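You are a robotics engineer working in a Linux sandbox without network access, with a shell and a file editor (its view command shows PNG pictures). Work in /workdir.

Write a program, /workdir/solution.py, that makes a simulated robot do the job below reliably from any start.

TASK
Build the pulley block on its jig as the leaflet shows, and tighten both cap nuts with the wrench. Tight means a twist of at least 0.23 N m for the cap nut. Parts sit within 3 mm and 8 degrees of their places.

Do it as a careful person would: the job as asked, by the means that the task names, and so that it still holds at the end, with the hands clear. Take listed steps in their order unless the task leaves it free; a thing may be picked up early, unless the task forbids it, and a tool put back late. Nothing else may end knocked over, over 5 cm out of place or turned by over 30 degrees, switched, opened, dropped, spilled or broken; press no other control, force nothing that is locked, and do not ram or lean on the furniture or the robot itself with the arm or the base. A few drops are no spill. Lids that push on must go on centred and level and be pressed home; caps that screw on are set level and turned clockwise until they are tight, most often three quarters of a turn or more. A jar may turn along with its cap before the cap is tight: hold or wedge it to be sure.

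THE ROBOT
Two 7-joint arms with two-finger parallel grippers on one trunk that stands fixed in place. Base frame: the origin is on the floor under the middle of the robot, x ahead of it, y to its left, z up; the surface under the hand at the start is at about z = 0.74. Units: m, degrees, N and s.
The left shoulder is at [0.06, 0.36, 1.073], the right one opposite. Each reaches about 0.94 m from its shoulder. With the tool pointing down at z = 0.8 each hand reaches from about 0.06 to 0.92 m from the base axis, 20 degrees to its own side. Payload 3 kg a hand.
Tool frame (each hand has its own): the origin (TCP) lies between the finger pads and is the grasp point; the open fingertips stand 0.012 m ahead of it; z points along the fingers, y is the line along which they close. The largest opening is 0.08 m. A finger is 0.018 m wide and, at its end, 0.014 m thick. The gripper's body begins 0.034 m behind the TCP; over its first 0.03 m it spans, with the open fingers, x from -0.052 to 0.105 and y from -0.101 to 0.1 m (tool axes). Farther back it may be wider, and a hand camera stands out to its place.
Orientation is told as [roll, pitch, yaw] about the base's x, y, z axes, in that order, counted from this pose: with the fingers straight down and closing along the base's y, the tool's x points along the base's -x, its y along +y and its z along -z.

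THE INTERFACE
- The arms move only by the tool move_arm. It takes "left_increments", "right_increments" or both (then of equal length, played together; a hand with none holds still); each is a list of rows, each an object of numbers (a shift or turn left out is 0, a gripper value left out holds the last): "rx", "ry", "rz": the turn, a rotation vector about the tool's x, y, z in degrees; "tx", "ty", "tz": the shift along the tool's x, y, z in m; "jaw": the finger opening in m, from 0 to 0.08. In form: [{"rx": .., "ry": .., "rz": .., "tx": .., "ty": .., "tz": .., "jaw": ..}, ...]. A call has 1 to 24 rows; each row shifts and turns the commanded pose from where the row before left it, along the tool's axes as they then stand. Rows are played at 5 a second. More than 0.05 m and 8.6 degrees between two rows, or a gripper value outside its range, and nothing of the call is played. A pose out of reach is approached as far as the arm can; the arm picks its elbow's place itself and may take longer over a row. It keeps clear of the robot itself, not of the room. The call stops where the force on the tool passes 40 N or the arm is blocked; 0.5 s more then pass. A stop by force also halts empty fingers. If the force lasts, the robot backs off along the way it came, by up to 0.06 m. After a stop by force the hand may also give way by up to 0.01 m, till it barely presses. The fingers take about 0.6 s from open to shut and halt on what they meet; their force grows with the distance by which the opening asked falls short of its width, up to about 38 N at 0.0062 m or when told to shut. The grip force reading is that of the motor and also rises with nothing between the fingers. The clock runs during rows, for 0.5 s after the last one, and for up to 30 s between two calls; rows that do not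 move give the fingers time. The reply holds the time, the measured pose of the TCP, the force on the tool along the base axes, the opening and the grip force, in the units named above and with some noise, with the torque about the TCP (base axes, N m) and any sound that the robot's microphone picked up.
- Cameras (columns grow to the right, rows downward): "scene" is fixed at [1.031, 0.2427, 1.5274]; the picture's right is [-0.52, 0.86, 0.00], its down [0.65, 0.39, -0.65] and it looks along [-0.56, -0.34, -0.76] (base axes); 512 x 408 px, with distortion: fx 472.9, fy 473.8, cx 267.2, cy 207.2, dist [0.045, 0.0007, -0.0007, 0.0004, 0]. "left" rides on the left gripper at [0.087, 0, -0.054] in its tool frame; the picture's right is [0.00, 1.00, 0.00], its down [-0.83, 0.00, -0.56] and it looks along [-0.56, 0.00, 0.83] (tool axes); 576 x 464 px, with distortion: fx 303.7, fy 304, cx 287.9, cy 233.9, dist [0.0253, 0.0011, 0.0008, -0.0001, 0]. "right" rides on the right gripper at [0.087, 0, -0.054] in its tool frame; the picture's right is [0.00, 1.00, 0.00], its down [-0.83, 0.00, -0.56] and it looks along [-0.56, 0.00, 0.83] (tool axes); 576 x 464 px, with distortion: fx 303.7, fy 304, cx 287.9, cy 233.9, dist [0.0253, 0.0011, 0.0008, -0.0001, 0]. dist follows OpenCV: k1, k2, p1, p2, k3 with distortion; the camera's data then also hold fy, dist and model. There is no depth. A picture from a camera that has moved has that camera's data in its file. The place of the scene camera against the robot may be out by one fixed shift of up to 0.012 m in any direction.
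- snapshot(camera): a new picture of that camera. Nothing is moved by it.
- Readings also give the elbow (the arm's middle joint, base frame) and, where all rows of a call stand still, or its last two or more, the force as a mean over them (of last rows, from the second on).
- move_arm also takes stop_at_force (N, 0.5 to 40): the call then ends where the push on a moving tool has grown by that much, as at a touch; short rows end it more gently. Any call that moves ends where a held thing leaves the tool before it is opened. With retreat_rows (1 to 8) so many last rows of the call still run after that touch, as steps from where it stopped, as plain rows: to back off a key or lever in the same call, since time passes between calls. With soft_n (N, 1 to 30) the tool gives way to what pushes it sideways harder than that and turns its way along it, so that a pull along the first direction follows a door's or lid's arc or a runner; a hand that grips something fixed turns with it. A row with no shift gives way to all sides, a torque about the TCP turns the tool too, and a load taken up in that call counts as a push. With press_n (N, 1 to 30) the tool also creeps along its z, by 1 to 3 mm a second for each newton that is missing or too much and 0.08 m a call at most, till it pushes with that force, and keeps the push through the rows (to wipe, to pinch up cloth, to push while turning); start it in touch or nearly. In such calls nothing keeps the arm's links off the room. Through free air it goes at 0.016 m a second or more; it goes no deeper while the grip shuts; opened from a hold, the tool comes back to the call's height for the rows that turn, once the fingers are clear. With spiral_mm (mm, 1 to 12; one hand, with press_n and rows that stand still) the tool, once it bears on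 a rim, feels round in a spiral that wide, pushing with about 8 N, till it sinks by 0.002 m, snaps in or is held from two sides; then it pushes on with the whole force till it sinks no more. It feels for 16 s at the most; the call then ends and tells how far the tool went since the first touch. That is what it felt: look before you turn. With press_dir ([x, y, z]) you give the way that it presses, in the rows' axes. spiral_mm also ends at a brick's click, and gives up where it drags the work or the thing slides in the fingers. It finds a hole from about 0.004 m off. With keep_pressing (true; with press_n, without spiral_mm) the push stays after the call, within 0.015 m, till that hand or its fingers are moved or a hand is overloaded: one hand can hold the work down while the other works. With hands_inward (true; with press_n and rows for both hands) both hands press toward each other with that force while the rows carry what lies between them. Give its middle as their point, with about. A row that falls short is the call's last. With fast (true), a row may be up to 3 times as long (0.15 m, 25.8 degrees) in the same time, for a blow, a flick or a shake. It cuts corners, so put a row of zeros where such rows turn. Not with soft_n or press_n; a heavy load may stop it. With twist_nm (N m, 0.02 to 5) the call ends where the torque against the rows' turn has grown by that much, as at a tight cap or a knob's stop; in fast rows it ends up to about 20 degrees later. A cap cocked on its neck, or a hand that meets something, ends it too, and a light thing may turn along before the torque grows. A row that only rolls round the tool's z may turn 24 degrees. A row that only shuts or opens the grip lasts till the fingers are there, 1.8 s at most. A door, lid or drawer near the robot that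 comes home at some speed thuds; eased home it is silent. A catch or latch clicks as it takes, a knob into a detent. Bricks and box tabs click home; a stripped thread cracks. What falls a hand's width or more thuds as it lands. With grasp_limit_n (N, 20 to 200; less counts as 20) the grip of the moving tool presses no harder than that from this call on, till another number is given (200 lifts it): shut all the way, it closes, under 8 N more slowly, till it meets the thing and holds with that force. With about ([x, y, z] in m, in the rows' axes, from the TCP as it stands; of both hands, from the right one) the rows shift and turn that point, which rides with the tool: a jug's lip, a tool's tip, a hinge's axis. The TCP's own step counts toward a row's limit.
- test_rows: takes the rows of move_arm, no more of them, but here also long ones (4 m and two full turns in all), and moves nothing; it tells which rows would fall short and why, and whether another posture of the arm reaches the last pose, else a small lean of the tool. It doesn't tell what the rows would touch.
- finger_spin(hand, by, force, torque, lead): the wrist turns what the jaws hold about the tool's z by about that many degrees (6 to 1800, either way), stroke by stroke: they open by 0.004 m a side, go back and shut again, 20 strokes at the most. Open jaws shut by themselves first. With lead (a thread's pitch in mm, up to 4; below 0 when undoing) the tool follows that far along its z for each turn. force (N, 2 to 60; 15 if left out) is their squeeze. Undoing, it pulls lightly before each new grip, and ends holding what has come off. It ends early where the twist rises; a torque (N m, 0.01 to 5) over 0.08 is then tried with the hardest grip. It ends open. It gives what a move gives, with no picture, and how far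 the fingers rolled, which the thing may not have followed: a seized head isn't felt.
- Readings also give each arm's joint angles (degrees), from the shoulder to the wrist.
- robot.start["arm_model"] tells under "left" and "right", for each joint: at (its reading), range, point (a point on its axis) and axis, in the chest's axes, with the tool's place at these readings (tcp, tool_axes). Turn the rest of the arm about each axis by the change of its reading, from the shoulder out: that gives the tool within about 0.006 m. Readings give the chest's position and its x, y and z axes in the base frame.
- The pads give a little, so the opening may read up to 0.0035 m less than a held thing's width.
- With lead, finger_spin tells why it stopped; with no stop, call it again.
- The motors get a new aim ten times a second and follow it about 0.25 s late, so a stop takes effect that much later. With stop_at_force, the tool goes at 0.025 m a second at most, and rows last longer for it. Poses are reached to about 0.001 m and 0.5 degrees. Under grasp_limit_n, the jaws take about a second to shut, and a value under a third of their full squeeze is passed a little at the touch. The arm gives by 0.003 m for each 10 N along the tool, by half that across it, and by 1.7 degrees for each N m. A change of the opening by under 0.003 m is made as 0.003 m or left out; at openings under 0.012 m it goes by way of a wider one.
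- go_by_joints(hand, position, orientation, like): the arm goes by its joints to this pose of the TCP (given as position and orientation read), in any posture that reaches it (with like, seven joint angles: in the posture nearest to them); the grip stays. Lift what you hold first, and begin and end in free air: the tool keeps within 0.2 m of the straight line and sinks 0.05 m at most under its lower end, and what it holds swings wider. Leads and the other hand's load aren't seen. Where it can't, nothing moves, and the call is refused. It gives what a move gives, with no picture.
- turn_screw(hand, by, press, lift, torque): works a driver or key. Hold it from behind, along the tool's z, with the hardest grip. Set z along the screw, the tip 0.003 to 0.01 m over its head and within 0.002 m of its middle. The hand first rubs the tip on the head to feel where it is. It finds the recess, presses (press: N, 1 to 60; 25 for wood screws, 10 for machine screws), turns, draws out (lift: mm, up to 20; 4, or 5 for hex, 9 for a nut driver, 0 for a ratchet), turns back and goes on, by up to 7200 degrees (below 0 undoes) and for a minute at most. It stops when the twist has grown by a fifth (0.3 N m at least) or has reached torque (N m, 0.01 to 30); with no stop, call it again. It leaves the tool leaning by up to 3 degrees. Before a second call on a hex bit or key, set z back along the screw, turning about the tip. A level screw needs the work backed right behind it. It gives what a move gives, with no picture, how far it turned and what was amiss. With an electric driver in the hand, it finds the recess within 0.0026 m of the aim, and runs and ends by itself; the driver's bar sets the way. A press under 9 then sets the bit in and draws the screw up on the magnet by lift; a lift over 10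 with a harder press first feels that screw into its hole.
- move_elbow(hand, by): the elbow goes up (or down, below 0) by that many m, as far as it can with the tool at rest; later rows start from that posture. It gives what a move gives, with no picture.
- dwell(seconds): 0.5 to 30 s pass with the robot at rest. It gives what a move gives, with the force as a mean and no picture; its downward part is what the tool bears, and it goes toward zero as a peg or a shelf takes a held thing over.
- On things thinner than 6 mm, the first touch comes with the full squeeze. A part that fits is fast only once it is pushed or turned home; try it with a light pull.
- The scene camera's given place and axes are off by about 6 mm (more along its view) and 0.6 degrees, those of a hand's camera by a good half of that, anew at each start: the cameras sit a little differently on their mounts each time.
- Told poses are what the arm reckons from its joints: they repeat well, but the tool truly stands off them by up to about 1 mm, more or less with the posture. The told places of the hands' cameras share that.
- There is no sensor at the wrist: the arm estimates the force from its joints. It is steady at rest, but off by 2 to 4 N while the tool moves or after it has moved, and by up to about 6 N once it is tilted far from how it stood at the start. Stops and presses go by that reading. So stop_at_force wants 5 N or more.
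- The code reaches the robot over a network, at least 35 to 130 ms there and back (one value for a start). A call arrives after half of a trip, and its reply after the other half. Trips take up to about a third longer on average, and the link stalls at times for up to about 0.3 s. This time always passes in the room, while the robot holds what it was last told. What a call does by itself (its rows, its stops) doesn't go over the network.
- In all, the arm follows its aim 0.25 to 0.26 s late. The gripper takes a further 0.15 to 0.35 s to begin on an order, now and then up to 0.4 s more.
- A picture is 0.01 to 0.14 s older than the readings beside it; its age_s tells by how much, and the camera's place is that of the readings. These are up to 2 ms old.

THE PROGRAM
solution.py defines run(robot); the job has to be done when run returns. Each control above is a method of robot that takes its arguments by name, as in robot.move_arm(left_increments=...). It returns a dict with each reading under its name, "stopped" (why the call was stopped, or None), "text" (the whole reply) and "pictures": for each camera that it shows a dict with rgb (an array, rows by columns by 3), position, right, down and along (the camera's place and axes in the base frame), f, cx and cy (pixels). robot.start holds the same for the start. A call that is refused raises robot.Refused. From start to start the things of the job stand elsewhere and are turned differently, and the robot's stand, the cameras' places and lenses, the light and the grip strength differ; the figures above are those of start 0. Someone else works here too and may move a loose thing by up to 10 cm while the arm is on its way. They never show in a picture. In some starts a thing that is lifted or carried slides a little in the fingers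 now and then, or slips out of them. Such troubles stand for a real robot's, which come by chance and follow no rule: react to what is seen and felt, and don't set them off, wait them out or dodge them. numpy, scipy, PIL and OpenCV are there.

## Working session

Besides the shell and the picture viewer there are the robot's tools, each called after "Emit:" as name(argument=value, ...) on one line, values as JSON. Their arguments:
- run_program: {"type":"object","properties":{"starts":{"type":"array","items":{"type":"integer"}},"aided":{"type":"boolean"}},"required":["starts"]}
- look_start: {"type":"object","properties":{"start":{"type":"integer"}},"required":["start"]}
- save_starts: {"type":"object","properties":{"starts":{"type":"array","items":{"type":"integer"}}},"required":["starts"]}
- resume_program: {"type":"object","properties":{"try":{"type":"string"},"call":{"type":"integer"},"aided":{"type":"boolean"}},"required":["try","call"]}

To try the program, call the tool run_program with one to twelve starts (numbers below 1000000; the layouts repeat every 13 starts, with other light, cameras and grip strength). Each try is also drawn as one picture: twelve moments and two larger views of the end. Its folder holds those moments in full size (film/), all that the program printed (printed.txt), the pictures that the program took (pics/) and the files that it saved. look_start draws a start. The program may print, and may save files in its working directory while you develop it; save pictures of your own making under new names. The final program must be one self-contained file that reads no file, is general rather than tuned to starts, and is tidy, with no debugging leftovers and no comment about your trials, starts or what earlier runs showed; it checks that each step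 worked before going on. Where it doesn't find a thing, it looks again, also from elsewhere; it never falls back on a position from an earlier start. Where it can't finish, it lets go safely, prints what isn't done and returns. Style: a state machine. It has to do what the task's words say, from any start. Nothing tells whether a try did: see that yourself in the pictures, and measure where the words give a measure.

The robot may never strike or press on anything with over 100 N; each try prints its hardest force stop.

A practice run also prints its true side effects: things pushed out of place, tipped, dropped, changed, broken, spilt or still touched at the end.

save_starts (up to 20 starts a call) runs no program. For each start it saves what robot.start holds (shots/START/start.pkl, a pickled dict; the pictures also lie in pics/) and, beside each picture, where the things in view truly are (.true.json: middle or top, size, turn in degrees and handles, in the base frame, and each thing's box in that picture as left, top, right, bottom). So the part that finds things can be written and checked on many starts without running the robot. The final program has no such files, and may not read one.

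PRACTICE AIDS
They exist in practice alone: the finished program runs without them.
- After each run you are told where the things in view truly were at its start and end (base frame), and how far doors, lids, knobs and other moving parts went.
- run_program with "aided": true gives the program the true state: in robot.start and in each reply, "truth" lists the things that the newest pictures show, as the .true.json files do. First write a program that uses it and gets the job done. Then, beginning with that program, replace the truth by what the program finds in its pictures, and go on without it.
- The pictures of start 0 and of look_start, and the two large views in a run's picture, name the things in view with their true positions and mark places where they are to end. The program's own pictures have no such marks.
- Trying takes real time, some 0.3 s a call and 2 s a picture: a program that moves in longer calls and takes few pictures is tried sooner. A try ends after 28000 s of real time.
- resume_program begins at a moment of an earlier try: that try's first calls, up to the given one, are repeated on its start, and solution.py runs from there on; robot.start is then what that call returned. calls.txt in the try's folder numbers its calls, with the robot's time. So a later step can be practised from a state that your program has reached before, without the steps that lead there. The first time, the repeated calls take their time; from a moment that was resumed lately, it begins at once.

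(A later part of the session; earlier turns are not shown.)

View /workdir/runs/054_start2014/film.png

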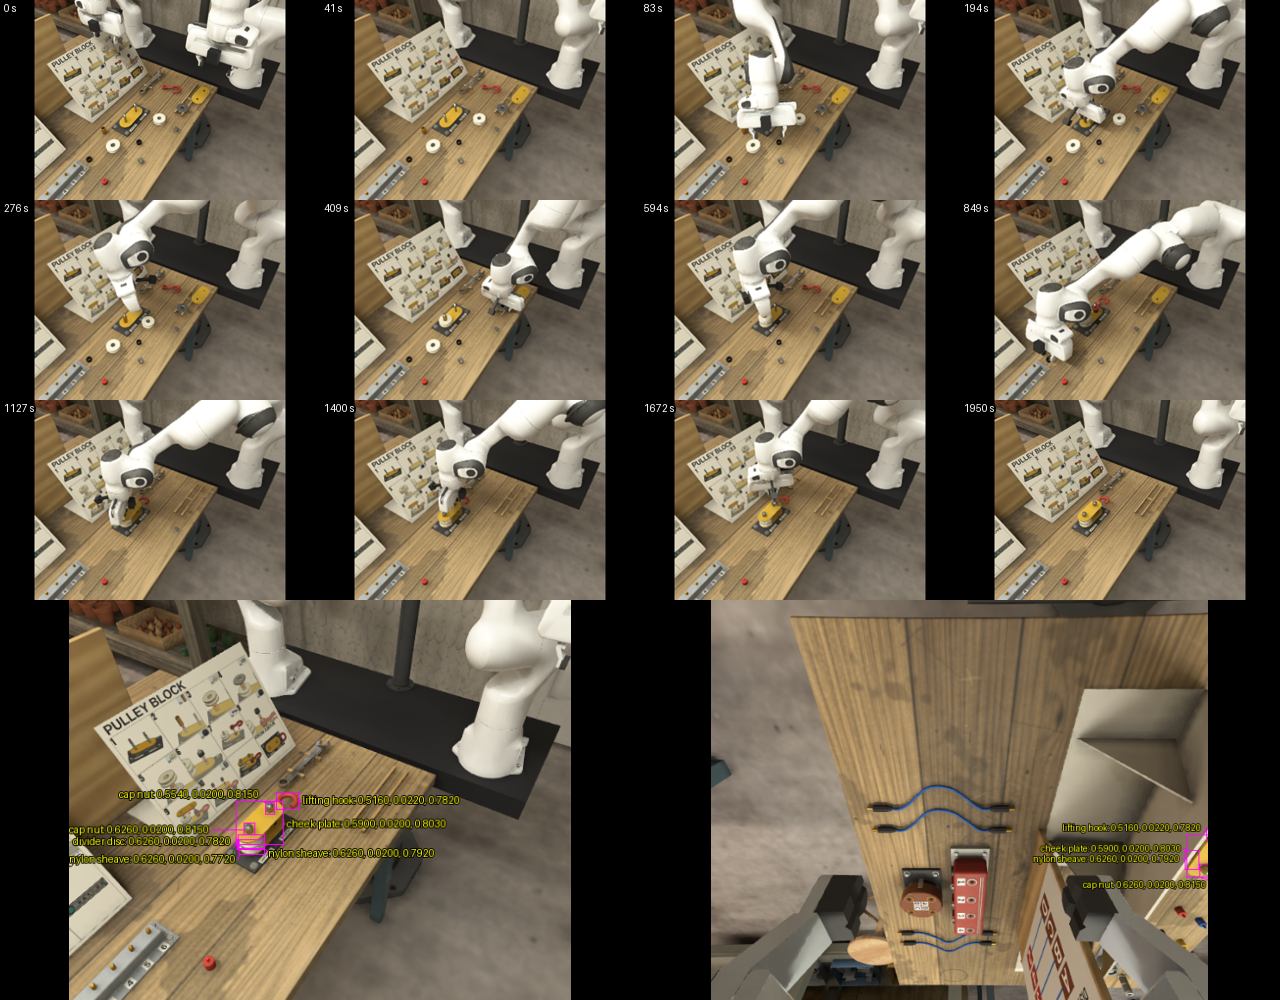

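```bash
cd /workdir; for s in 2007 2012 2013 2014 2015; do echo == $s; cat runs/054_start$s/printed.txt; ls runs/054_start$s; done; ls runs/054_start2014/film
```

```text
== 2007
The pulley block is built and both nuts are tight.
calls.txt
film
film.png
pics
printed.txt
solution.py
== 2012
The pulley block is built and both nuts are tight.
calls.txt
film
film.png
pics
printed.txt
solution.py
== 2013
The pulley block is built and both nuts are tight.
calls.txt
film
film.png
pics
printed.txt
solution.py
== 2014
the first sheave on the sleeve: stopped in row 17 (left hand): the held thing left the tool; the commanded pose is now the measured one
the disc on the sleeve: stopped in row 5 (left hand): the held thing left the tool; the commanded pose is now the measured one
The pulley block is built and both nuts are tight.
calls.txt
film
film.png
pics
printed.txt
solution.py
== 2015
The pulley block is built and both nuts are tight.
calls.txt
film
film.png
pics
printed.txt
solution.py
00_0s.png
01_41s.png
02_83s.png
03_194s.png
04_276s.png
05_409s.png
06_594s.png
07_849s.png
08_1127s.png
09_1400s.png
10_1672s.png
11_1950s.png
```

```bash
cd /workdir; tail -n 60 runs/054_start2014/calls.txt | cut -c1-260
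```

```text
610 1825.5 s move_arm
611 1827.3 s move_arm
612 1829.2 s move_arm
613 1829.3 s snapshot
614 1835.6 s move_arm
615 1838.2 s move_arm
616 1838.3 s snapshot
617 1841.8 s move_arm
618 1841.9 s snapshot
619 1843.9 s move_arm
620 1845.1 s move_arm
621 1846.3 s move_arm
622 1847.6 s move_arm
623 1852.8 s move_arm
624 1853.0 s snapshot
625 1858.3 s move_arm
626 1858.5 s snapshot
627 1860.1 s move_arm
628 1861.5 s move_arm
629 1863.0 s move_arm
630 1864.4 s move_arm
631 1865.8 s move_arm
632 1867.1 s move_arm
633 1868.5 s move_arm
634 1870.0 s move_arm
635 1871.2 s move_arm
636 1872.7 s move_arm
637 1873.9 s move_arm
638 1875.3 s move_arm
639 1876.6 s move_arm
640 1878.0 s move_arm
641 1878.2 s snapshot
642 1879.7 s move_arm
643 1884.9 s move_arm
644 1885.1 s snapshot
645 1890.5 s move_arm
646 1890.6 s snapshot
647 1895.9 s move_arm
648 1896.1 s snapshot
649 1898.0 s move_arm
650 1898.2 s snapshot
651 1904.4 s move_arm
652 1905.7 s move_arm
653 1905.8 s snapshot
654 1907.7 s move_arm
655 1908.9 s move_arm
656 1910.2 s move_arm
657 1911.4 s move_arm
658 1913.5 s move_arm
659 1915.3 s move_arm
660 1917.2 s move_arm
661 1922.8 s move_arm
662 1925.2 s move_arm
663 1925.4 s snapshot
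664 1930.0 s move_arm
665 1930.1 s snapshot
666 1934.8 s move_arm
667 1934.9 s snapshot
668 1948.4 s move_arm
669 1950.1 s move_arm
```

Emit:
run_program(starts=[2016,2017,2018,2019,2020,2021])

```text
start 2016: the program ran to its end; ended at 1453 s after 504 calls; force stops 0; side effects: none; picture: runs/055_start2016/film.png
truly, at the start (base frame, m): long axle sleeve middle [0.875, -0.052, 0.758], turned -159.0 degrees; nylon sheave middle [0.749, 0.01, 0.748], turned -25.0 degrees; short collar middle [0.545, -0.226, 0.746], turned 81.0 degrees; nylon sheave middle [0.627, -0.055, 0.748], turned 160.0 degrees; short collar middle [0.675, -0.233, 0.746], turned -40.0 degrees; divider disc middle [0.502, 0.0, 0.748], turned 175.0 degrees; cheek plate middle [0.34, 0.035, 0.752], turned 180.0 degrees; lifting hook middle [0.414, -0.098, 0.747], turned -162.0 degrees; cap nut middle [0.547, 0.092, 0.748], turned -121.0 degrees; cap nut middle [0.572, 0.044, 0.748], turned -176.0 degrees; leaflet middle [0.506, -0.369, 0.873], turned -177.0 degrees; wrench middle [0.385, -0.19, 0.755], turned -180.0 degrees
truly, at the end (base frame, m): nylon sheave middle [0.676, -0.13, 0.792], turned 155.0 degrees; nylon sheave middle [0.676, -0.13, 0.772], turned -19.0 degrees; short collar middle [0.604, -0.13, 0.77], turned 154.0 degrees; divider disc middle [0.676, -0.13, 0.782], turned 39.0 degrees; cheek plate middle [0.641, -0.13, 0.803], turned 0.0 degrees; lifting hook middle [0.566, -0.127, 0.782], turned -180.0 degrees; cap nut middle [0.604, -0.13, 0.815], turned 55.0 degrees; cap nut middle [0.676, -0.13, 0.815], turned 52.0 degrees; leaflet middle [0.506, -0.369, 0.873], turned -177.0 degrees
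The pulley block is built and both nuts are tight.

start 2017: the program ran to its end; ended at 1609 s after 567 calls; force stops 0; side effects: none; picture: runs/055_start2017/film.png
truly, at the start (base frame, m): long axle sleeve middle [0.884, 0.157, 0.758], turned -106.0 degrees; nylon sheave middle [0.854, -0.052, 0.748], turned 88.0 degrees; short collar middle [0.802, 0.072, 0.746], turned 101.0 degrees; nylon sheave middle [0.697, 0.101, 0.748], turned -105.0 degrees; short collar middle [0.662, 0.18, 0.746], turned -130.0 degrees; divider disc middle [0.477, 0.042, 0.741], turned -172.0 degrees; cheek plate middle [0.34, 0.135, 0.752], turned 180.0 degrees; lifting hook middle [0.293, 0.019, 0.747], turned -105.0 degrees; cap nut middle [0.369, -0.024, 0.748], turned -24.0 degrees; cap nut middle [0.541, 0.17, 0.748], turned -88.0 degrees; leaflet middle [0.507, -0.271, 0.873], turned -174.0 degrees; wrench middle [0.385, -0.09, 0.755], turned -180.0 degrees
truly, at the end (base frame, m): nylon sheave middle [0.675, -0.031, 0.792], turned 60.0 degrees; short collar middle [0.604, -0.03, 0.77], turned -73.0 degrees; nylon sheave middle [0.676, -0.03, 0.772], turned 75.0 degrees; divider disc middle [0.676, -0.03, 0.782], turned 39.0 degrees; cheek plate middle [0.64, -0.03, 0.803], turned 0.0 degrees; lifting hook middle [0.566, -0.028, 0.782], turned -180.0 degrees; cap nut middle [0.604, -0.03, 0.815], turned -99.0 degrees; cap nut middle [0.676, -0.03, 0.815], turned 98.0 degrees
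The pulley block is built and both nuts are tight.

start 2018: the program ran to its end; ended at 2336 s after 818 calls; force stops 0; side effects: none; picture: runs/055_start2018/film.png
truly, at the start (base frame, m): long axle sleeve middle [0.722, 0.214, 0.758], turned 71.0 degrees; nylon sheave middle [0.592, 0.149, 0.748], turned -110.0 degrees; short collar middle [0.586, -0.047, 0.746], turned -149.0 degrees; nylon sheave middle [0.831, 0.2, 0.748], turned 38.0 degrees; short collar middle [0.566, 0.223, 0.746], turned -124.0 degrees; divider disc middle [0.416, 0.146, 0.748], turned 180.0 degrees; cheek plate middle [0.263, 0.148, 0.749], turned -179.0 degrees; lifting hook middle [0.429, 0.053, 0.747], turned 0.0 degrees; cap nut middle [0.753, 0.027, 0.748], turned 13.0 degrees; cap nut middle [0.848, -0.003, 0.748], turned 90.0 degrees; leaflet middle [0.429, -0.204, 0.873], turned -174.0 degrees; wrench middle [0.335, -0.04, 0.755], turned -180.0 degrees
truly, at the end (base frame, m): nylon sheave middle [0.626, 0.02, 0.772], turned 71.0 degrees; short collar middle [0.554, 0.02, 0.77], turned 34.0 degrees; nylon sheave middle [0.626, 0.02, 0.792], turned -149.0 degrees; divider disc middle [0.626, 0.02, 0.782], turned 151.0 degrees; cheek plate middle [0.59, 0.019, 0.803], turned 180.0 degrees; lifting hook middle [0.515, 0.021, 0.782], turned -178.0 degrees; cap nut middle [0.626, 0.02, 0.815], turned 47.0 degrees; cap nut middle [0.554, 0.02, 0.815], turned 3.0 degrees
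the sleeve on its stud: stopped in row 5 (left hand): the held thing left the tool; the commanded pose is now the measured one
the cheek plate on both studs: stopped in row 14 (right hand): the held thing left the tool; the commanded pose is now the measured one
The pulley block is built and both nuts are tight.

start 2019: the program ran to its end; ended at 1601 s after 554 calls; force stops 0; side effects: none; picture: runs/055_start2019/film.png
truly, at the start (base frame, m): long axle sleeve middle [0.804, -0.213, 0.758], turned 37.0 degrees; nylon sheave middle [0.693, -0.075, 0.748], turned -41.0 degrees; short collar middle [0.641, -0.191, 0.746], turned -6.0 degrees; nylon sheave middle [0.579, -0.208, 0.748], turned 175.0 degrees; short collar middle [0.626, -0.115, 0.746], turned 174.0 degrees; divider disc middle [0.699, -0.297, 0.741], turned -68.0 degrees; cheek plate middle [0.615, -0.41, 0.752], turned -90.0 degrees; lifting hook middle [0.759, -0.423, 0.747], turned 107.0 degrees; cap nut middle [0.745, 0.162, 0.748], turned -106.0 degrees; cap nut middle [0.64, 0.147, 0.748], turned 94.0 degrees; red dripper middle [0.68, 0.17, 0.754], turned -90.0 degrees; blue dripper middle [0.6, 0.22, 0.754], turned -90.0 degrees; blanking cap middle [0.68, 0.29, 0.75], turned -90.0 degrees; yellow dripper middle [0.6, 0.34, 0.754], turned -90.0 degrees; red dripper middle [0.68, 0.4, 0.754], turned -90.0 degrees
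truly, at the end (base frame, m): nylon sheave middle [0.78, -0.074, 0.772], turned 125.0 degrees; nylon sheave middle [0.78, -0.074, 0.792], turned 85.0 degrees; divider disc middle [0.779, -0.074, 0.782], turned -159.0 degrees; cheek plate middle [0.78, -0.11, 0.803], turned -90.0 degrees; lifting hook middle [0.777, -0.184, 0.782], turned -91.0 degrees; cap nut middle [0.78, -0.074, 0.815], turned 87.0 degrees; cap nut middle [0.78, -0.146, 0.815], turned -104.0 degrees
The pulley block is built and both nuts are tight.

start 2020: the program ran to its end; ended at 1674 s after 581 calls; force stops 0; side effects: none; picture: runs/055_start2020/film.png
truly, at the start (base frame, m): long axle sleeve middle [0.416, -0.078, 0.758], turned 81.0 degrees; nylon sheave middle [0.768, -0.139, 0.748], turned -72.0 degrees; short collar middle [0.835, -0.1, 0.746], turned 176.0 degrees; nylon sheave middle [0.75, 0.05, 0.748], turned -40.0 degrees; short collar middle [0.542, -0.169, 0.746], turned -31.0 degrees; divider disc middle [0.554, -0.023, 0.741], turned -162.0 degrees; cheek plate middle [0.331, 0.073, 0.748], turned -179.0 degrees; lifting hook middle [0.328, -0.08, 0.747], turned -93.0 degrees; cap nut middle [0.67, -0.009, 0.748], turned 112.0 degrees; cap nut middle [0.618, 0.027, 0.748], turned 14.0 degrees; leaflet middle [0.501, -0.372, 0.873], turned -175.0 degrees; wrench middle [0.385, -0.19, 0.755], turned -180.0 degrees; red dripper middle [0.92, -0.03, 0.754], turned 180.0 degrees; blue dripper middle [0.97, 0.05, 0.754], turned 180.0 degrees
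truly, at the end (base frame, m): nylon sheave middle [0.676, -0.131, 0.772], turned 108.0 degrees; short collar middle [0.604, -0.13, 0.77], turned -3.0 degrees; nylon sheave middle [0.676, -0.13, 0.792], turned -115.0 degrees; divider disc middle [0.676, -0.13, 0.782], turned 63.0 degrees; cheek plate middle [0.64, -0.13, 0.803], turned -1.0 degrees; lifting hook middle [0.566, -0.127, 0.782], turned -180.0 degrees; cap nut middle [0.676, -0.13, 0.815], turned -72.0 degrees; cap nut middle [0.604, -0.13, 0.815], turned 67.0 degrees; leaflet middle [0.501, -0.372, 0.873], turned -175.0 degrees
The pulley block is built and both nuts are tight.

start 2021: the program ran to its end; ended at 1699 s after 589 calls; force stops 0; side effects: none; picture: runs/055_start2021/film.png
truly, at the start (base frame, m): long axle sleeve middle [0.729, -0.012, 0.758], turned -113.0 degrees; nylon sheave middle [0.806, 0.119, 0.748], turned 31.0 degrees; short collar middle [0.711, 0.082, 0.746], turned 77.0 degrees; nylon sheave middle [0.529, 0.218, 0.748], turned -79.0 degrees; short collar middle [0.487, -0.035, 0.746], turned -31.0 degrees; divider disc middle [0.446, 0.22, 0.748], turned -175.0 degrees; cheek plate middle [0.289, 0.182, 0.752], turned -178.0 degrees; lifting hook middle [0.288, 0.059, 0.747], turned -29.0 degrees; cap nut middle [0.607, -0.039, 0.748], turned -71.0 degrees; cap nut middle [0.624, 0.136, 0.748], turned -13.0 degrees; leaflet middle [0.609, -0.184, 0.873], turned -177.0 degrees; wrench middle [0.335, -0.04, 0.755], turned -180.0 degrees
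truly, at the end (base frame, m): nylon sheave middle [0.626, 0.02, 0.792], turned -149.0 degrees; nylon sheave middle [0.626, 0.02, 0.772], turned 141.0 degrees; short collar middle [0.554, 0.019, 0.77], turned -47.0 degrees; divider disc middle [0.626, 0.02, 0.782], turned -129.0 degrees; cheek plate middle [0.59, 0.02, 0.803], turned 180.0 degrees; lifting hook middle [0.516, 0.022, 0.782], turned -179.0 degrees; cap nut middle [0.554, 0.02, 0.815], turned 53.0 degrees; cap nut middle [0.626, 0.02, 0.815], turned 50.0 degrees
The pulley block is built and both nuts are tight.
```

```bash
cd /workdir; python3 - <<'EOF'
import cv2,glob,numpy as np
R=sorted(glob.glob('runs/054_start201*')+glob.glob('runs/055_start*'))
def mont(files,out,cols=4):
    T=[]
    for r,f in files:
        im=cv2.resize(cv2.imread(f),(500,400)); cv2.putText(im,r[-4:],(5,24),0,0.8,(0,255,255),2); T.append(im)
    while len(T)%cols: T.append(np.zeros_like(T[0]))
    cv2.imwrite(out,np.vstack([np.hstack(T[i:i+cols]) for i in range(0,len(T),cols)]))
mont([(r,sorted(glob.glob(r+'/film/11_*'))[0]) for r in R],'/tmp/ends.png')
mont([(r,sorted(f for f in glob.glob(r+'/pics/*.png') if 'scene' not in f)[-2]) for r in R],'/tmp/ends2.png')
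for r in R: print(r,[f.split('/')[-1] for f in sorted(glob.glob(r+'/pics/*.png'))[-4:]],len(glob.glob(r+'/pics/*.png')))
EOF
```

```text
runs/054_start2012 ['635_left.png', '643_left.png', '645_left.png', '647_left.png'] 166
runs/054_start2013 ['503_right.png', '511_right.png', '513_right.png', '515_right.png'] 141
runs/054_start2014 ['710_left.png', '720_left.png', '722_left.png', '724_left.png'] 199
runs/054_start2015 ['561_right.png', '572_right.png', '574_right.png', '576_right.png'] 150
runs/055_start2016 ['540_right.png', '551_right.png', '553_right.png', '555_right.png'] 141
runs/055_start2017 ['607_left.png', '616_left.png', '618_left.png', '620_left.png'] 152
runs/055_start2018 ['864_left.png', '874_left.png', '876_left.png', '878_left.png'] 247
runs/055_start2019 ['595_right.png', '605_right.png', '607_right.png', '609_right.png'] 159
runs/055_start2020 ['620_right.png', '629_right.png', '632_right.png', '634_right.png'] 173
runs/055_start2021 ['627_right.png', '638_right.png', '640_right.png', '642_right.png'] 164
```

View /tmp/ends.png

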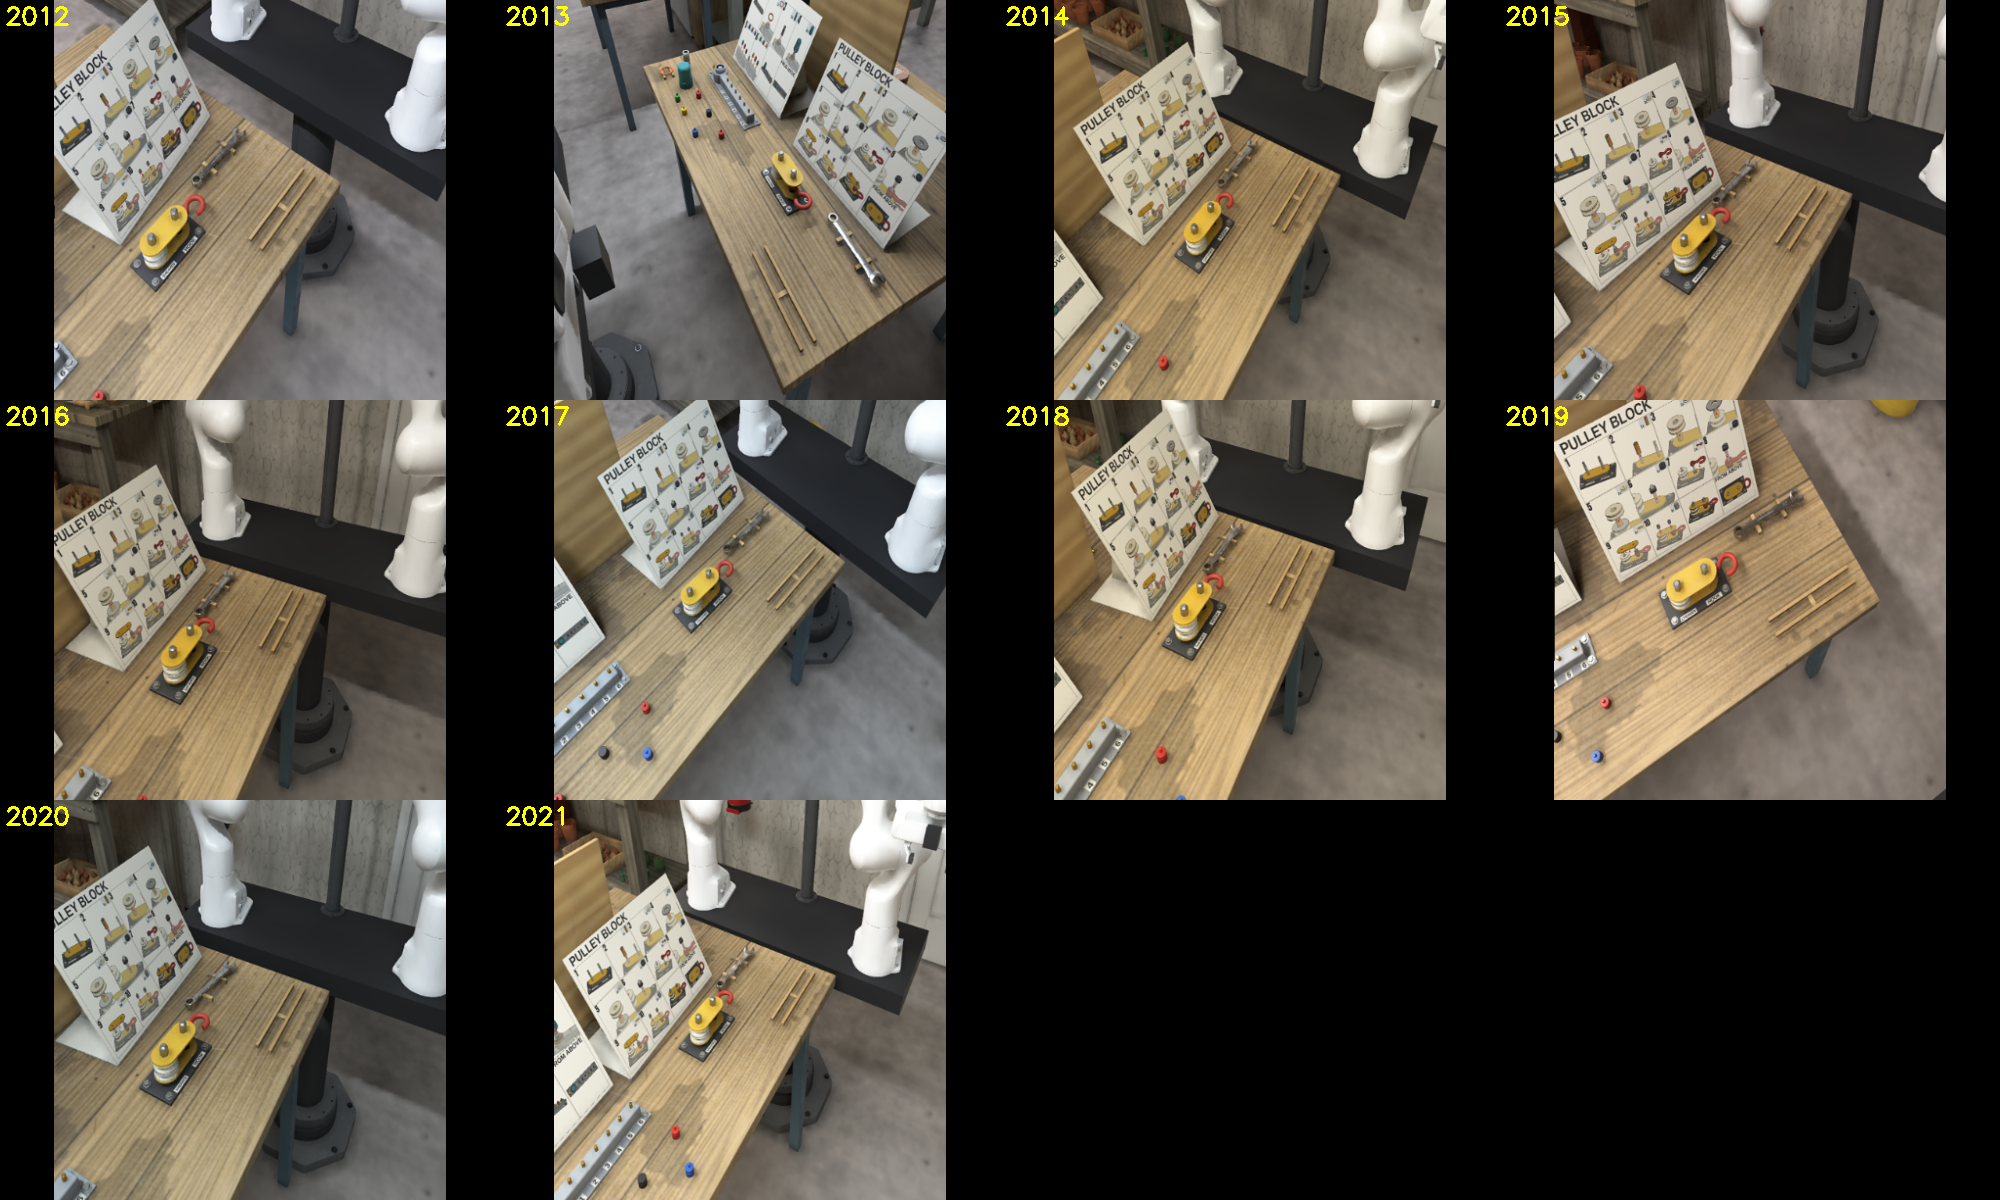

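View /tmp/ends2.png

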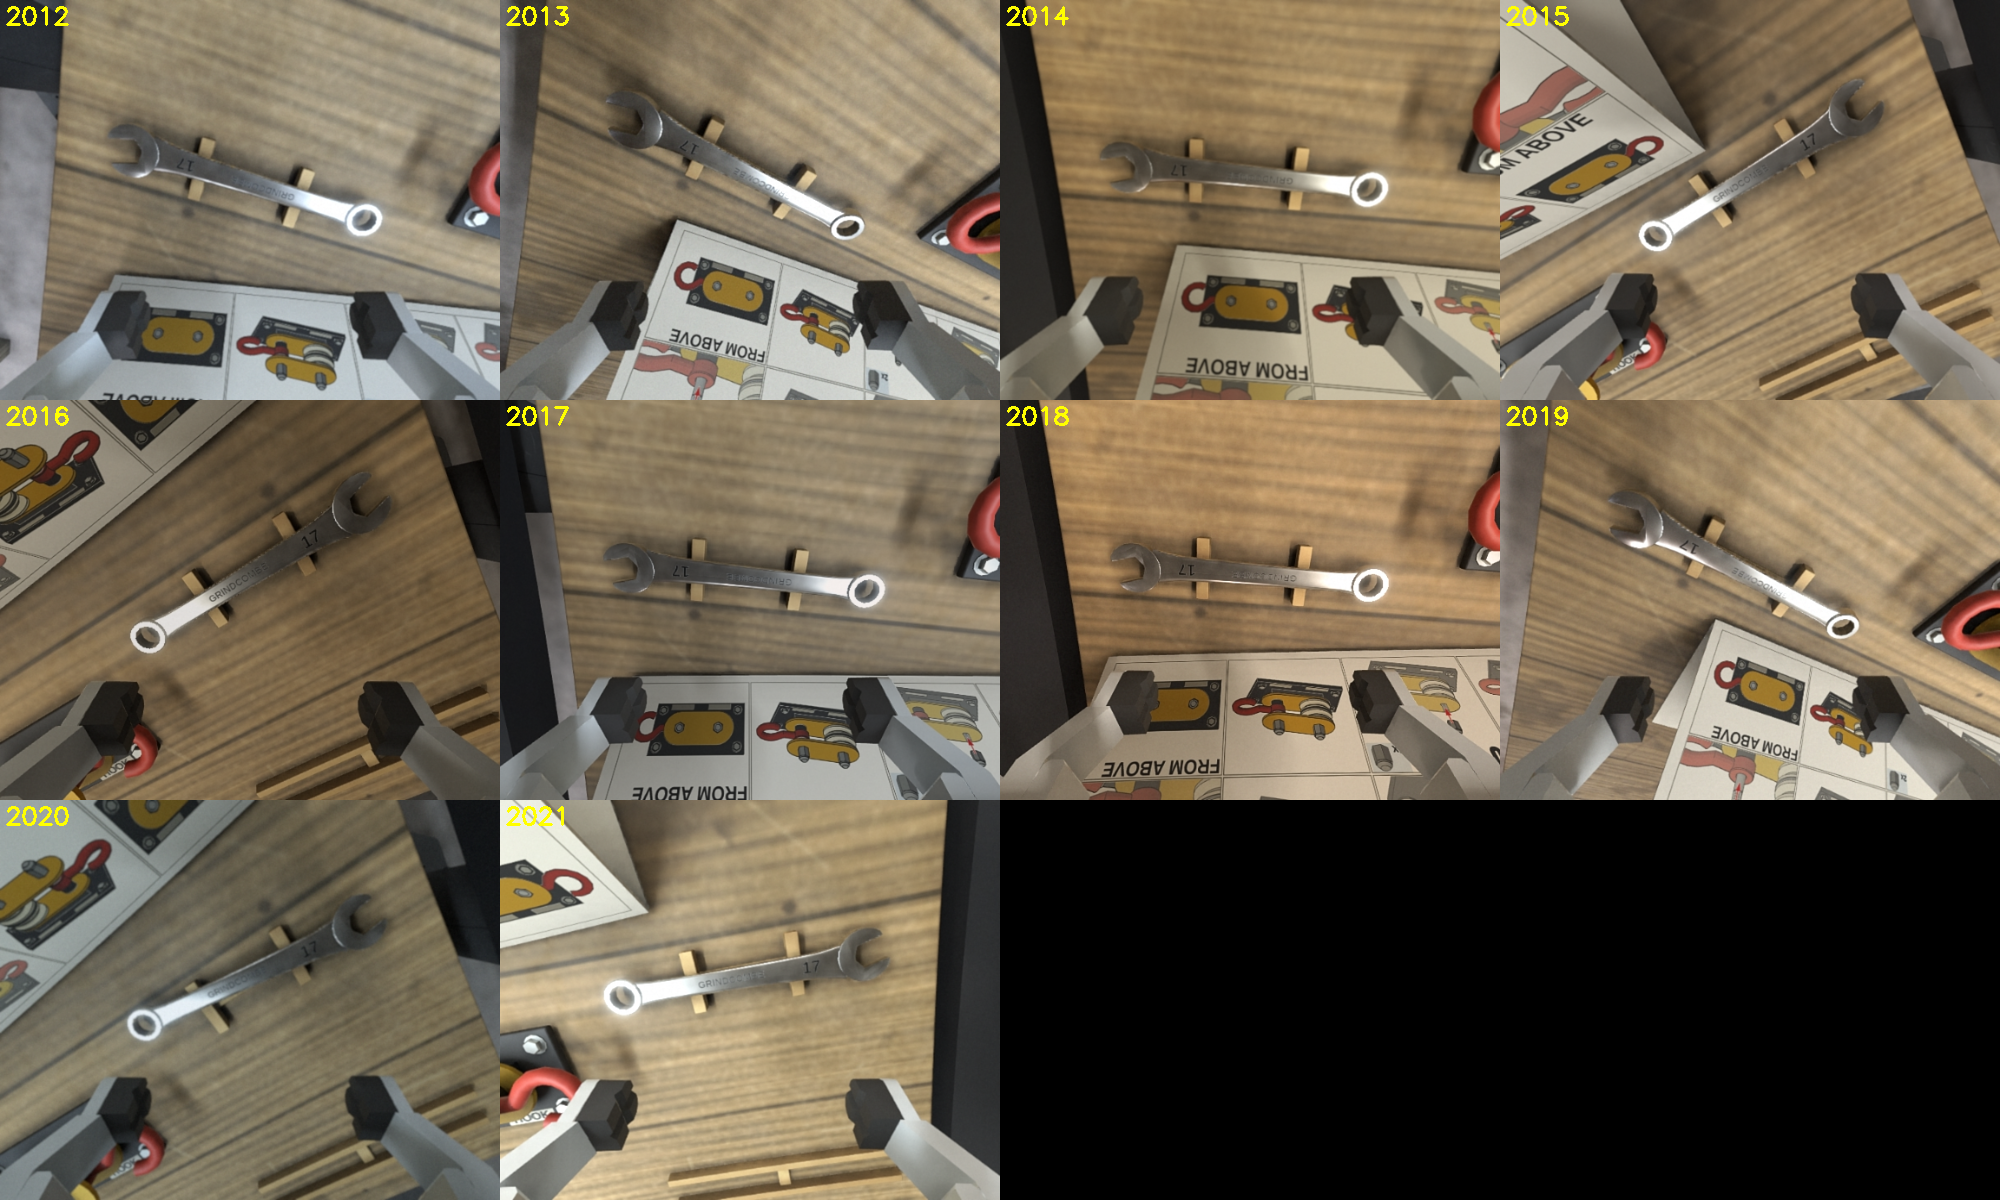

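```bash
cd /workdir; cmp solution.py dev/solution_054.py && echo same; sed -n 1,60p src/a_geometry.py; cat src/e_arm.py; grep -n -i "open(\|pickle\|imwrite\|truth\|debug\|start 0\|trial\|TODO" solution.py; python3 -m pyflakes solution.py 2>&1 | head
```

```text
same
"""Builds the pulley block on its jig and tightens both cap nuts with the wrench.

The hand cameras are calibrated against the jig, and the table is surveyed with them. Each part is
found by fitting its shape to the edges in the pictures, measured again in the fingers, lowered
onto its stud and seen to sit there before the next one is taken. The state machine that does
this is the class Job, at the end of the file.
"""

import copy
import itertools
from collections import Counter
from dataclasses import dataclass, replace
from enum import Enum, auto
from functools import cached_property

import cv2
import numpy as np
from scipy import ndimage
from scipy.spatial.transform import Rotation

MM = 0.001
EYE = np.eye(4)
UP = np.array([0.0, 0.0, 1.0])
DOWN = np.diag([-1.0, 1.0, -1.0, 1.0])     # the tool's axes with the fingers straight down
CHANCE = np.random.default_rng(0)


# ---------------------------------------------------------------------------
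# Poses (4 x 4 matrices; metres and degrees)
# ---------------------------------------------------------------------------

def pose_of(axes=np.eye(3), origin=(0, 0, 0)):
    pose = np.eye(4)
    pose[:3, :3], pose[:3, 3] = axes, origin
    return pose


def shift(x=0.0, y=0.0, z=0.0):
    return pose_of(origin=(x, y, z))


def turn(x=0.0, y=0.0, z=0.0):
    """The turn by a rotation vector."""
    return pose_of(cv2.Rodrigues(np.radians([x, y, z], dtype=float))[0])


def inverse(pose):
    return pose_of(pose[:3, :3].T, -pose[:3, :3].T @ pose[:3, 3])


def apply(pose, points):
    """The points moved by a pose, or by each of a stack of poses."""
    if pose.ndim == 2:
        return np.asarray(points) @ pose[:3, :3].T + pose[:3, 3]
    return points @ pose[:, :3, :3].transpose(0, 2, 1) + pose[:, None, :3, 3]


def steps_as_poses(steps):
    """A stack of poses from rows of a shift and a rotation vector."""
    poses = np.tile(EYE, (len(steps), 1, 1))


# ---------------------------------------------------------------------------
# The arms
# ---------------------------------------------------------------------------

CAMERA_MOUNT = pose_of(np.array([[0, -0.82708, -0.56208], [1, 0, 0], [0, -0.56208, 0.82708]]),
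                       (0.0875, 0, -0.054))
WIDE_OPEN = 0.08
TOUCH_N = 6.5
CRUISE = 55 * MM        # the least height at which anything is moved across the table
ROWS_PER_CALL = 24
LINK_RADIUS = 0.07
AROUND_LINK = unit(np.array([way for way in itertools.product((-1, 0, 1), (-1, 0, 1), (-1, 0))
                             if any(way)], np.float32)) * LINK_RADIUS
ASIDE = 22              # degrees of the third joint, for holding the elbow to one side
SWIVELS = -10, 10, -52, 52      # degrees off its top: where the elbow can be kept, and where it may stray


class Hindered(Exception):
    """A move ended early: the hand met something, or lost what it held."""


class FellShort(Hindered):
    """A move ended early because the arm does not reach so far."""


def told_camera(picture):
    axes = np.column_stack([picture["right"], picture["down"], picture["along"]])
    return pose_of(Rotation.from_matrix(axes).as_matrix(), picture["position"])


def lean_and_yaw(tools):
    """Splits the turn of tool poses into a yaw and a lean (a level rotation vector) after it."""
    ahead = tools[:, :3, 2]
    lean = unit(np.cross(-UP, ahead)) * np.degrees(np.arccos(np.clip(-ahead[:, 2:], -1, 1)))
    back = Rotation.from_rotvec(-lean, degrees=True).apply(-tools[:, :3, 0])
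    return lean, np.degrees(np.arctan2(back[:, 1], back[:, 0]))


def paced(poses, pace=0.035):
    """Poses, one a row, that follow a path, speeding up and slowing down softly."""
    steps = np.array([step_between(*pair) for pair in zip(poses, poses[1:])])
    efforts = np.maximum(np.linalg.norm(steps[:, :3], axis=1) / pace,
                         np.linalg.norm(steps[:, 3:], axis=1) / 8) + 1e-9
    ends = np.cumsum(efforts)
    for count in itertools.count(1):
        speeds = np.minimum(np.minimum(np.arange(count) + 1, count - np.arange(count)) / 4, 1)
        if speeds.sum() >= ends[-1]:
            break
    marks = np.cumsum(speeds) / speeds.sum() * ends[-1]
    index = np.minimum(np.searchsorted(ends, marks), len(steps) - 1)
    shares = 1 - (ends[index] - marks) / efforts[index]
    return [nudged(poses[k], steps[k] * share) for k, share in zip(index, shares)]


class Chain:
    """An arm's joints, for telling which poses it reaches with its elbow up."""

    def __init__(self, model, chest):
        self.at, self.range = np.array(model["at"]), np.array(model["range"])
        self.points = apply(chest, model["point"])
        self.axes = unit(np.array(model["axis"]) @ chest[:3, :3].T)
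        self.tool = chest @ pose_of(np.array(model["tool_axes"]).T, model["tcp"])
        self.mirror = np.sign(self.axes[0, 2])

    def forward(self, angles):
        """The tool's poses, and a point and the axis of every joint."""
        poses, points, axes = np.tile(EYE, (len(angles), 1, 1)), [], []
        for point, axis, change in zip(self.points, self.axes, (angles - self.at).T):
            points.append(poses[:, :3, :3] @ point + poses[:, :3, 3])
            axes.append(poses[:, :3, :3] @ axis)
            joint = steps_as_poses(np.c_[np.zeros((len(angles), 3)), np.outer(change, axis)])
            joint[:, :3, 3] = point - joint[:, :3, :3] @ point
            poses = poses @ joint
        return poses @ self.tool, np.stack(points, 1), np.stack(axes, 1)

    def balls(self, angles):
        """The middles of balls that fill the upper arm, the elbow, the forearm and the wrist."""
        tools, points, axes = self.forward(angles)
        shoulder, _, upper, elbow, _, wrist, flange = points.transpose(1, 0, 2)
        forearm = axes[:, 4] * np.sign(np.sum(axes[:, 4] * (wrist - elbow), 1, keepdims=True))
        bulge = self.mirror * unit(np.cross(flange - wrist, tools[:, :3, 2]))
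        return np.stack([upper + share * (shoulder - upper) for share in (0.1, 0.35)]
                        + [elbow + side * axes[:, 3] for side in (-0.055, 0, 0.055)]
                        + [wrist - back * forearm + side * bulge for back, side in
                           ((0.31, 0), (0.23, 0), (0.16, 0.03), (0.08, 0.07), (0, 0.07), (0, 0))], 1)

    def overlaps(self, angles, relief):
        """How deep the links would be in what stands on the table, for each of the SWIVELS."""
        balls = self.balls(angles)
        axis = unit(balls[:, -1:] - self.points[0])
        aside = np.cross(axis, balls - self.points[0])
        aside[:, -3:] = 0
        swung = np.float32([balls + np.sin(swivel) * aside + (1 - np.cos(swivel)) * np.cross(axis, aside)
                            for swivel in np.radians(SWIVELS)])
        return relief.under(swung[..., None, :] + AROUND_LINK, roomy=True).max((2, 3))

    def bearing(self, tools):
        way = tools[:, :2, 3] - self.points[0, :2]
        return np.degrees(np.arctan2(way[:, 1], way[:, 0]))

    def stretch(self, places):
        return np.linalg.norm(places - self.points[0, :2], axis=-1)

    def wrist_roll(self, tools):
        """About where the last joint stands at these poses."""
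        middle = self.range[6].mean()
        return middle + wrap(self.mirror * (self.bearing(tools) - lean_and_yaw(tools)[1]) - middle)

    def solve(self, tools, third=0.0):
        """For each pose: how awkward it is (inf out of reach), and the joints' angles.

        The third joint's angle is given: with 0 the elbow is at its top.
        """
        angles = np.tile([0.0, 25, third, 110, 0, 45, 0], (len(tools), 1))
        angles[:, 0], angles[:, 6] = self.mirror * self.bearing(tools), self.wrist_roll(tools)
        guess, free = angles[:, 6].copy(), [0, 1, 3, 4, 5, 6]
        for _ in range(12):
            poses, points, axes = self.forward(angles)
            turns = Rotation.from_matrix(tools[:, :3, :3] @ poses[:, :3, :3].transpose(0, 2, 1))
            miss = np.c_[tools[:, :3, 3] - poses[:, :3, 3], 0.2 * turns.as_rotvec()]
            slopes = np.dstack([np.cross(axes, poses[:, None, :3, 3] - points), 0.2 * axes])[:, free]
            step = np.linalg.solve(slopes @ slopes.transpose(0, 2, 1) + 2e-4 * np.eye(6),
                                   slopes @ miss[..., None])[..., 0]
            angles[:, free] += np.degrees(step / np.maximum(1, 2 * abs(step).max(1))[:, None])
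            angles[:, 3] = np.maximum(angles[:, 3], self.range[3, 0])
        room = np.minimum(angles - self.range[:, 0], self.range[:, 1] - angles).min(1)
        room = np.minimum(room, np.minimum(guess - self.range[6, 0], self.range[6, 1] - guess))
        bend = angles[:, 5] * np.exp(1j * np.radians(angles[:, 4]))     # of the wrist: down, and sideways
        cost = (np.maximum(35 - room, 0) / 20) ** 2 + 2 * ramp(bend.real + abs(bend.imag) / 3, 20, -10)
        cost[(room < 10) | (np.linalg.norm(miss, axis=1) > MM)] = np.inf
        return cost, angles


class Arm:
    """One arm with its hand and camera."""

    def __init__(self, robot, side, readings):
        self.robot, self.side, self.readings = robot, side, readings
        chest = pose_of(np.array(readings["chest axes"]).T, readings["chest position"])
        self.chain = Chain(readings["arm_model"][side], chest)
        self.home = shift(0.27, 0.5 if side == "left" else -0.5, 1.15) @ DOWN
        self.mount = CAMERA_MOUNT
        self.jig = None     # the jig's pose as this arm reckons it
        self.wood = None    # the hue of the table in its camera

    def read(self, name):
        return self.readings[f"{self.side}_{name}"]

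    @property
    def tool(self):
        axes = Rotation.from_euler("xyz", self.read("orientation"), degrees=True).as_matrix()
        return pose_of(axes, self.read("position")) @ DOWN

    @property
    def opening(self):
        return self.read("width")

    def call(self, control, **arguments):
        """Uses a control of the robot and returns why it stopped, if it did."""
        self.readings.update(getattr(self.robot, control)(**arguments))
        return self.readings["stopped"]

    def play(self, rows, **options):
        """Plays rows of any number, up to one that is out of reach. False if they were stopped."""
        for first in range(0, len(rows), ROWS_PER_CALL):
            options[f"{self.side}_increments"] = rows[first:first + ROWS_PER_CALL]
            if self.call("move_arm", **options) or "out of reach" in self.readings["text"]:
                break
        if "left the tool" in str(self.readings["stopped"]):
            raise Hindered(self.readings["stopped"])
        return not self.readings["stopped"]

    def follow(self, poses, jaw=None, jaw_row=0, **options):
        """Takes the tool through these poses, one a row. False if it was stopped on the way."""
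        steps = [step_between(first, second) for first, second in zip([self.tool, *poses], poses)]
        rows = [dict(zip(("tx", "ty", "tz", "rx", "ry", "rz"), map(float, step))) for step in steps]
        if jaw is not None:
            rows[jaw_row]["jaw"] = float(min(jaw, WIDE_OPEN))
        return self.play(rows + [{}, {}], **options)

    def sweep(self, poses, jaw=None, jaw_row=0, within=(12 * MM, 5)):
        """Like follow(), for a move through free air that has to arrive."""
        if not self.follow(poses, jaw, jaw_row):
            raise Hindered(self.readings["stopped"])
        if not is_near(self.tool, poses[-1], *within):
            raise FellShort("the hand fell short of its goal")

    def slide(self, goal, pace=8 * MM, **options):
        """A short, straight move. False if it was stopped on the way."""
        step = step_between(self.tool, goal)
        count = int(max(np.linalg.norm(step[:3]) / pace, np.linalg.norm(step[3:]) / 3)) + 1
        return self.follow([nudged(self.tool, step * k / count) for k in range(1, count + 1)],
                           **options)

    def rise(self, by, **options):
        return self.slide(shift(z=by) @ self.tool, **options)

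    def feel(self, height, pace=2.5 * MM):
        """Lowers the tool to a height, or until it touches. Returns how far above that it ended."""
        self.rise(height - self.tool[2, 3], pace=pace, stop_at_force=TOUCH_N)
        return self.tool[2, 3] - height

    def settle(self, goal):
        """Goes to a pose near by, and makes up for the friction in the joints."""
        for tolerance in (0.3, 0.3, 0.4, 0.5, 0.7, 1.0, 1.5):
            if is_near(self.tool, goal, tolerance * MM, tolerance + 0.1):
                return
            if not self.slide(goal):
                break
        raise Hindered("the hand does not come to rest at its goal")

    def route(self, goal, upright_midway=False):
        """Closely spaced poses on the direct way to the goal, within the wrist's range."""
        ends = np.array([self.tool, goal])
        leans, yaws = lean_and_yaw(ends)
        rolls = np.array([self.read("joint angles")[6], self.chain.wrist_roll(ends)[1]])
        likely = self.chain.bearing(ends) - self.chain.mirror * rolls
        yaws = likely + wrap(yaws - likely)
        midway = leans.mean(0) * (not upright_midway)
        count = int(max(apart(*ends) / (8 * MM), abs(yaws[1] - yaws[0]) / 3,
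                        np.linalg.norm(leans - midway, axis=1).max() / 1.5)) + 2
        turns = np.zeros((count, 6))
        turns[:, 5] = np.linspace(*yaws, count)
        shares = np.maximum(np.linspace([1, -1], [-1, 1], count), 0)
        moves = np.c_[np.linspace(*ends[:, :3, 3], count), midway + shares @ (leans - midway)]
        return steps_as_poses(moves) @ steps_as_poses(turns) @ DOWN

    def raised(self, route, relief, points):
        """The route, raised till these points of the hand and the arm's links are clear."""
        step_up = shift(z=1) - EYE
        needed = np.maximum(relief.lift(route, points, roomy=True) + 8 * MM,
                            TABLE + CRUISE - apply(route, points)[..., 2].min(1))
        angles = self.chain.solve(route + np.multiply.outer(needed.clip(0), step_up))[1]
        needed += np.clip(2.5 * self.chain.overlaps(angles, relief).max(0), 0, 0.15)
        count = np.arange(len(route))
        ahead = np.maximum(abs(count - count[:, None]) - 2, 0) * 6 * MM
        return route + np.multiply.outer((needed - ahead).max(1).clip(0), step_up)

    def clear_route(self, goal, relief, points):
        """A raised route. The tool comes upright on it if that keeps the wrist from whirling round."""
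        routes = [self.raised(self.route(goal, upright), relief, points) for upright in (False, True)]
        (_, direct), (costs, upright) = map(self.chain.solve, routes)
        whirls = [abs(np.diff(angles[:, 4])).max() for angles in (direct, upright)]
        return routes[1] if np.isfinite(costs).all() and whirls[1] + 10 < whirls[0] else routes[0]

    def travel(self, goal, relief, load=np.zeros((0, 3)), jaw=None):
        """Goes up, across and down to the goal, keeping the hand and its load over everything."""
        points = np.vstack([hand_points(self.opening, self.opening if jaw is None else jaw), load])
        poses = self.clear_route(goal, relief, points)
        rising, across, sinking = map(paced, ([self.tool, poses[0]], poses, [poses[-1], goal]))
        if self.chain.overlaps(self.chain.solve(goal[None])[1], relief).max() < 0:
            self.sweep(rising + across + sinking, jaw, len(rising))
            self.raise_elbow()
        else:
            self.sweep(rising + across, jaw, len(rising), within=(0.04, 12))
            clearest = min((0, -ASIDE, ASIDE), key=lambda third: self.cramp(goal, relief, third))
            self.swing_elbow(clearest, goal[2, 3] + 0.08)
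            self.sweep(paced([self.tool, goal]))

    def cramp(self, goal, relief, third):
        """How little room the arm has on its way down to the goal, with its third joint at this angle."""
        costs, angles = self.chain.solve(np.array([self.tool, goal]), third)
        return self.chain.overlaps(angles[1:], relief).clip(-0.04).sum() + 0.01 * min(costs.max(), 50)

    def raise_elbow(self):
        """Brings the elbow back up where it has strayed to one side."""
        cost, angles = self.chain.solve(self.tool[None])
        sag = self.chain.forward(angles)[1][0, 3, 2] - self.read("elbow")[2]
        if np.isfinite(cost[0]) and sag > 0.03:
            self.call("move_elbow", hand=self.side, by=float(sag))

    def swing_elbow(self, third, height):
        """Brings the third joint to this angle, with the tool at least so high."""
        angles = self.read("joint angles")
        if abs(wrap(angles[2] - third, 180)) > 10:
            self.rise(max(height - self.tool[2, 3], 0), pace=0.02)
            usual = self.chain.solve(self.tool[None], third)[1][0]
            turned_over = np.r_[wrap(usual[:3] * [1, -1, 1] + [180, 0, 180]), usual[3:]]
            like = min(usual, turned_over, key=lambda posture: abs(posture - angles).sum())
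            self.call("go_by_joints", hand=self.side, position=self.read("position"),
                      orientation=self.read("orientation"), like=like.tolist())

    def set_jaw(self, opening):
        self.play([{"jaw": float(min(opening, WIDE_OPEN))}, {}, {}, {}])

    def look(self):
        picture = self.robot.snapshot(camera=self.side)["pictures"][self.side]
        axes = told_camera(picture)[:3, :3] @ CAMERA_MOUNT[:3, :3].T
        tool = pose_of(Rotation.from_matrix(axes).as_matrix(), self.read("position"))
        return View(picture, tool @ self.mount, tool, self.opening, self.wood)
695:        def misses(trial):
699:                in zip(arrange(trial), found)])
python3.13: No module named pyflakes
```

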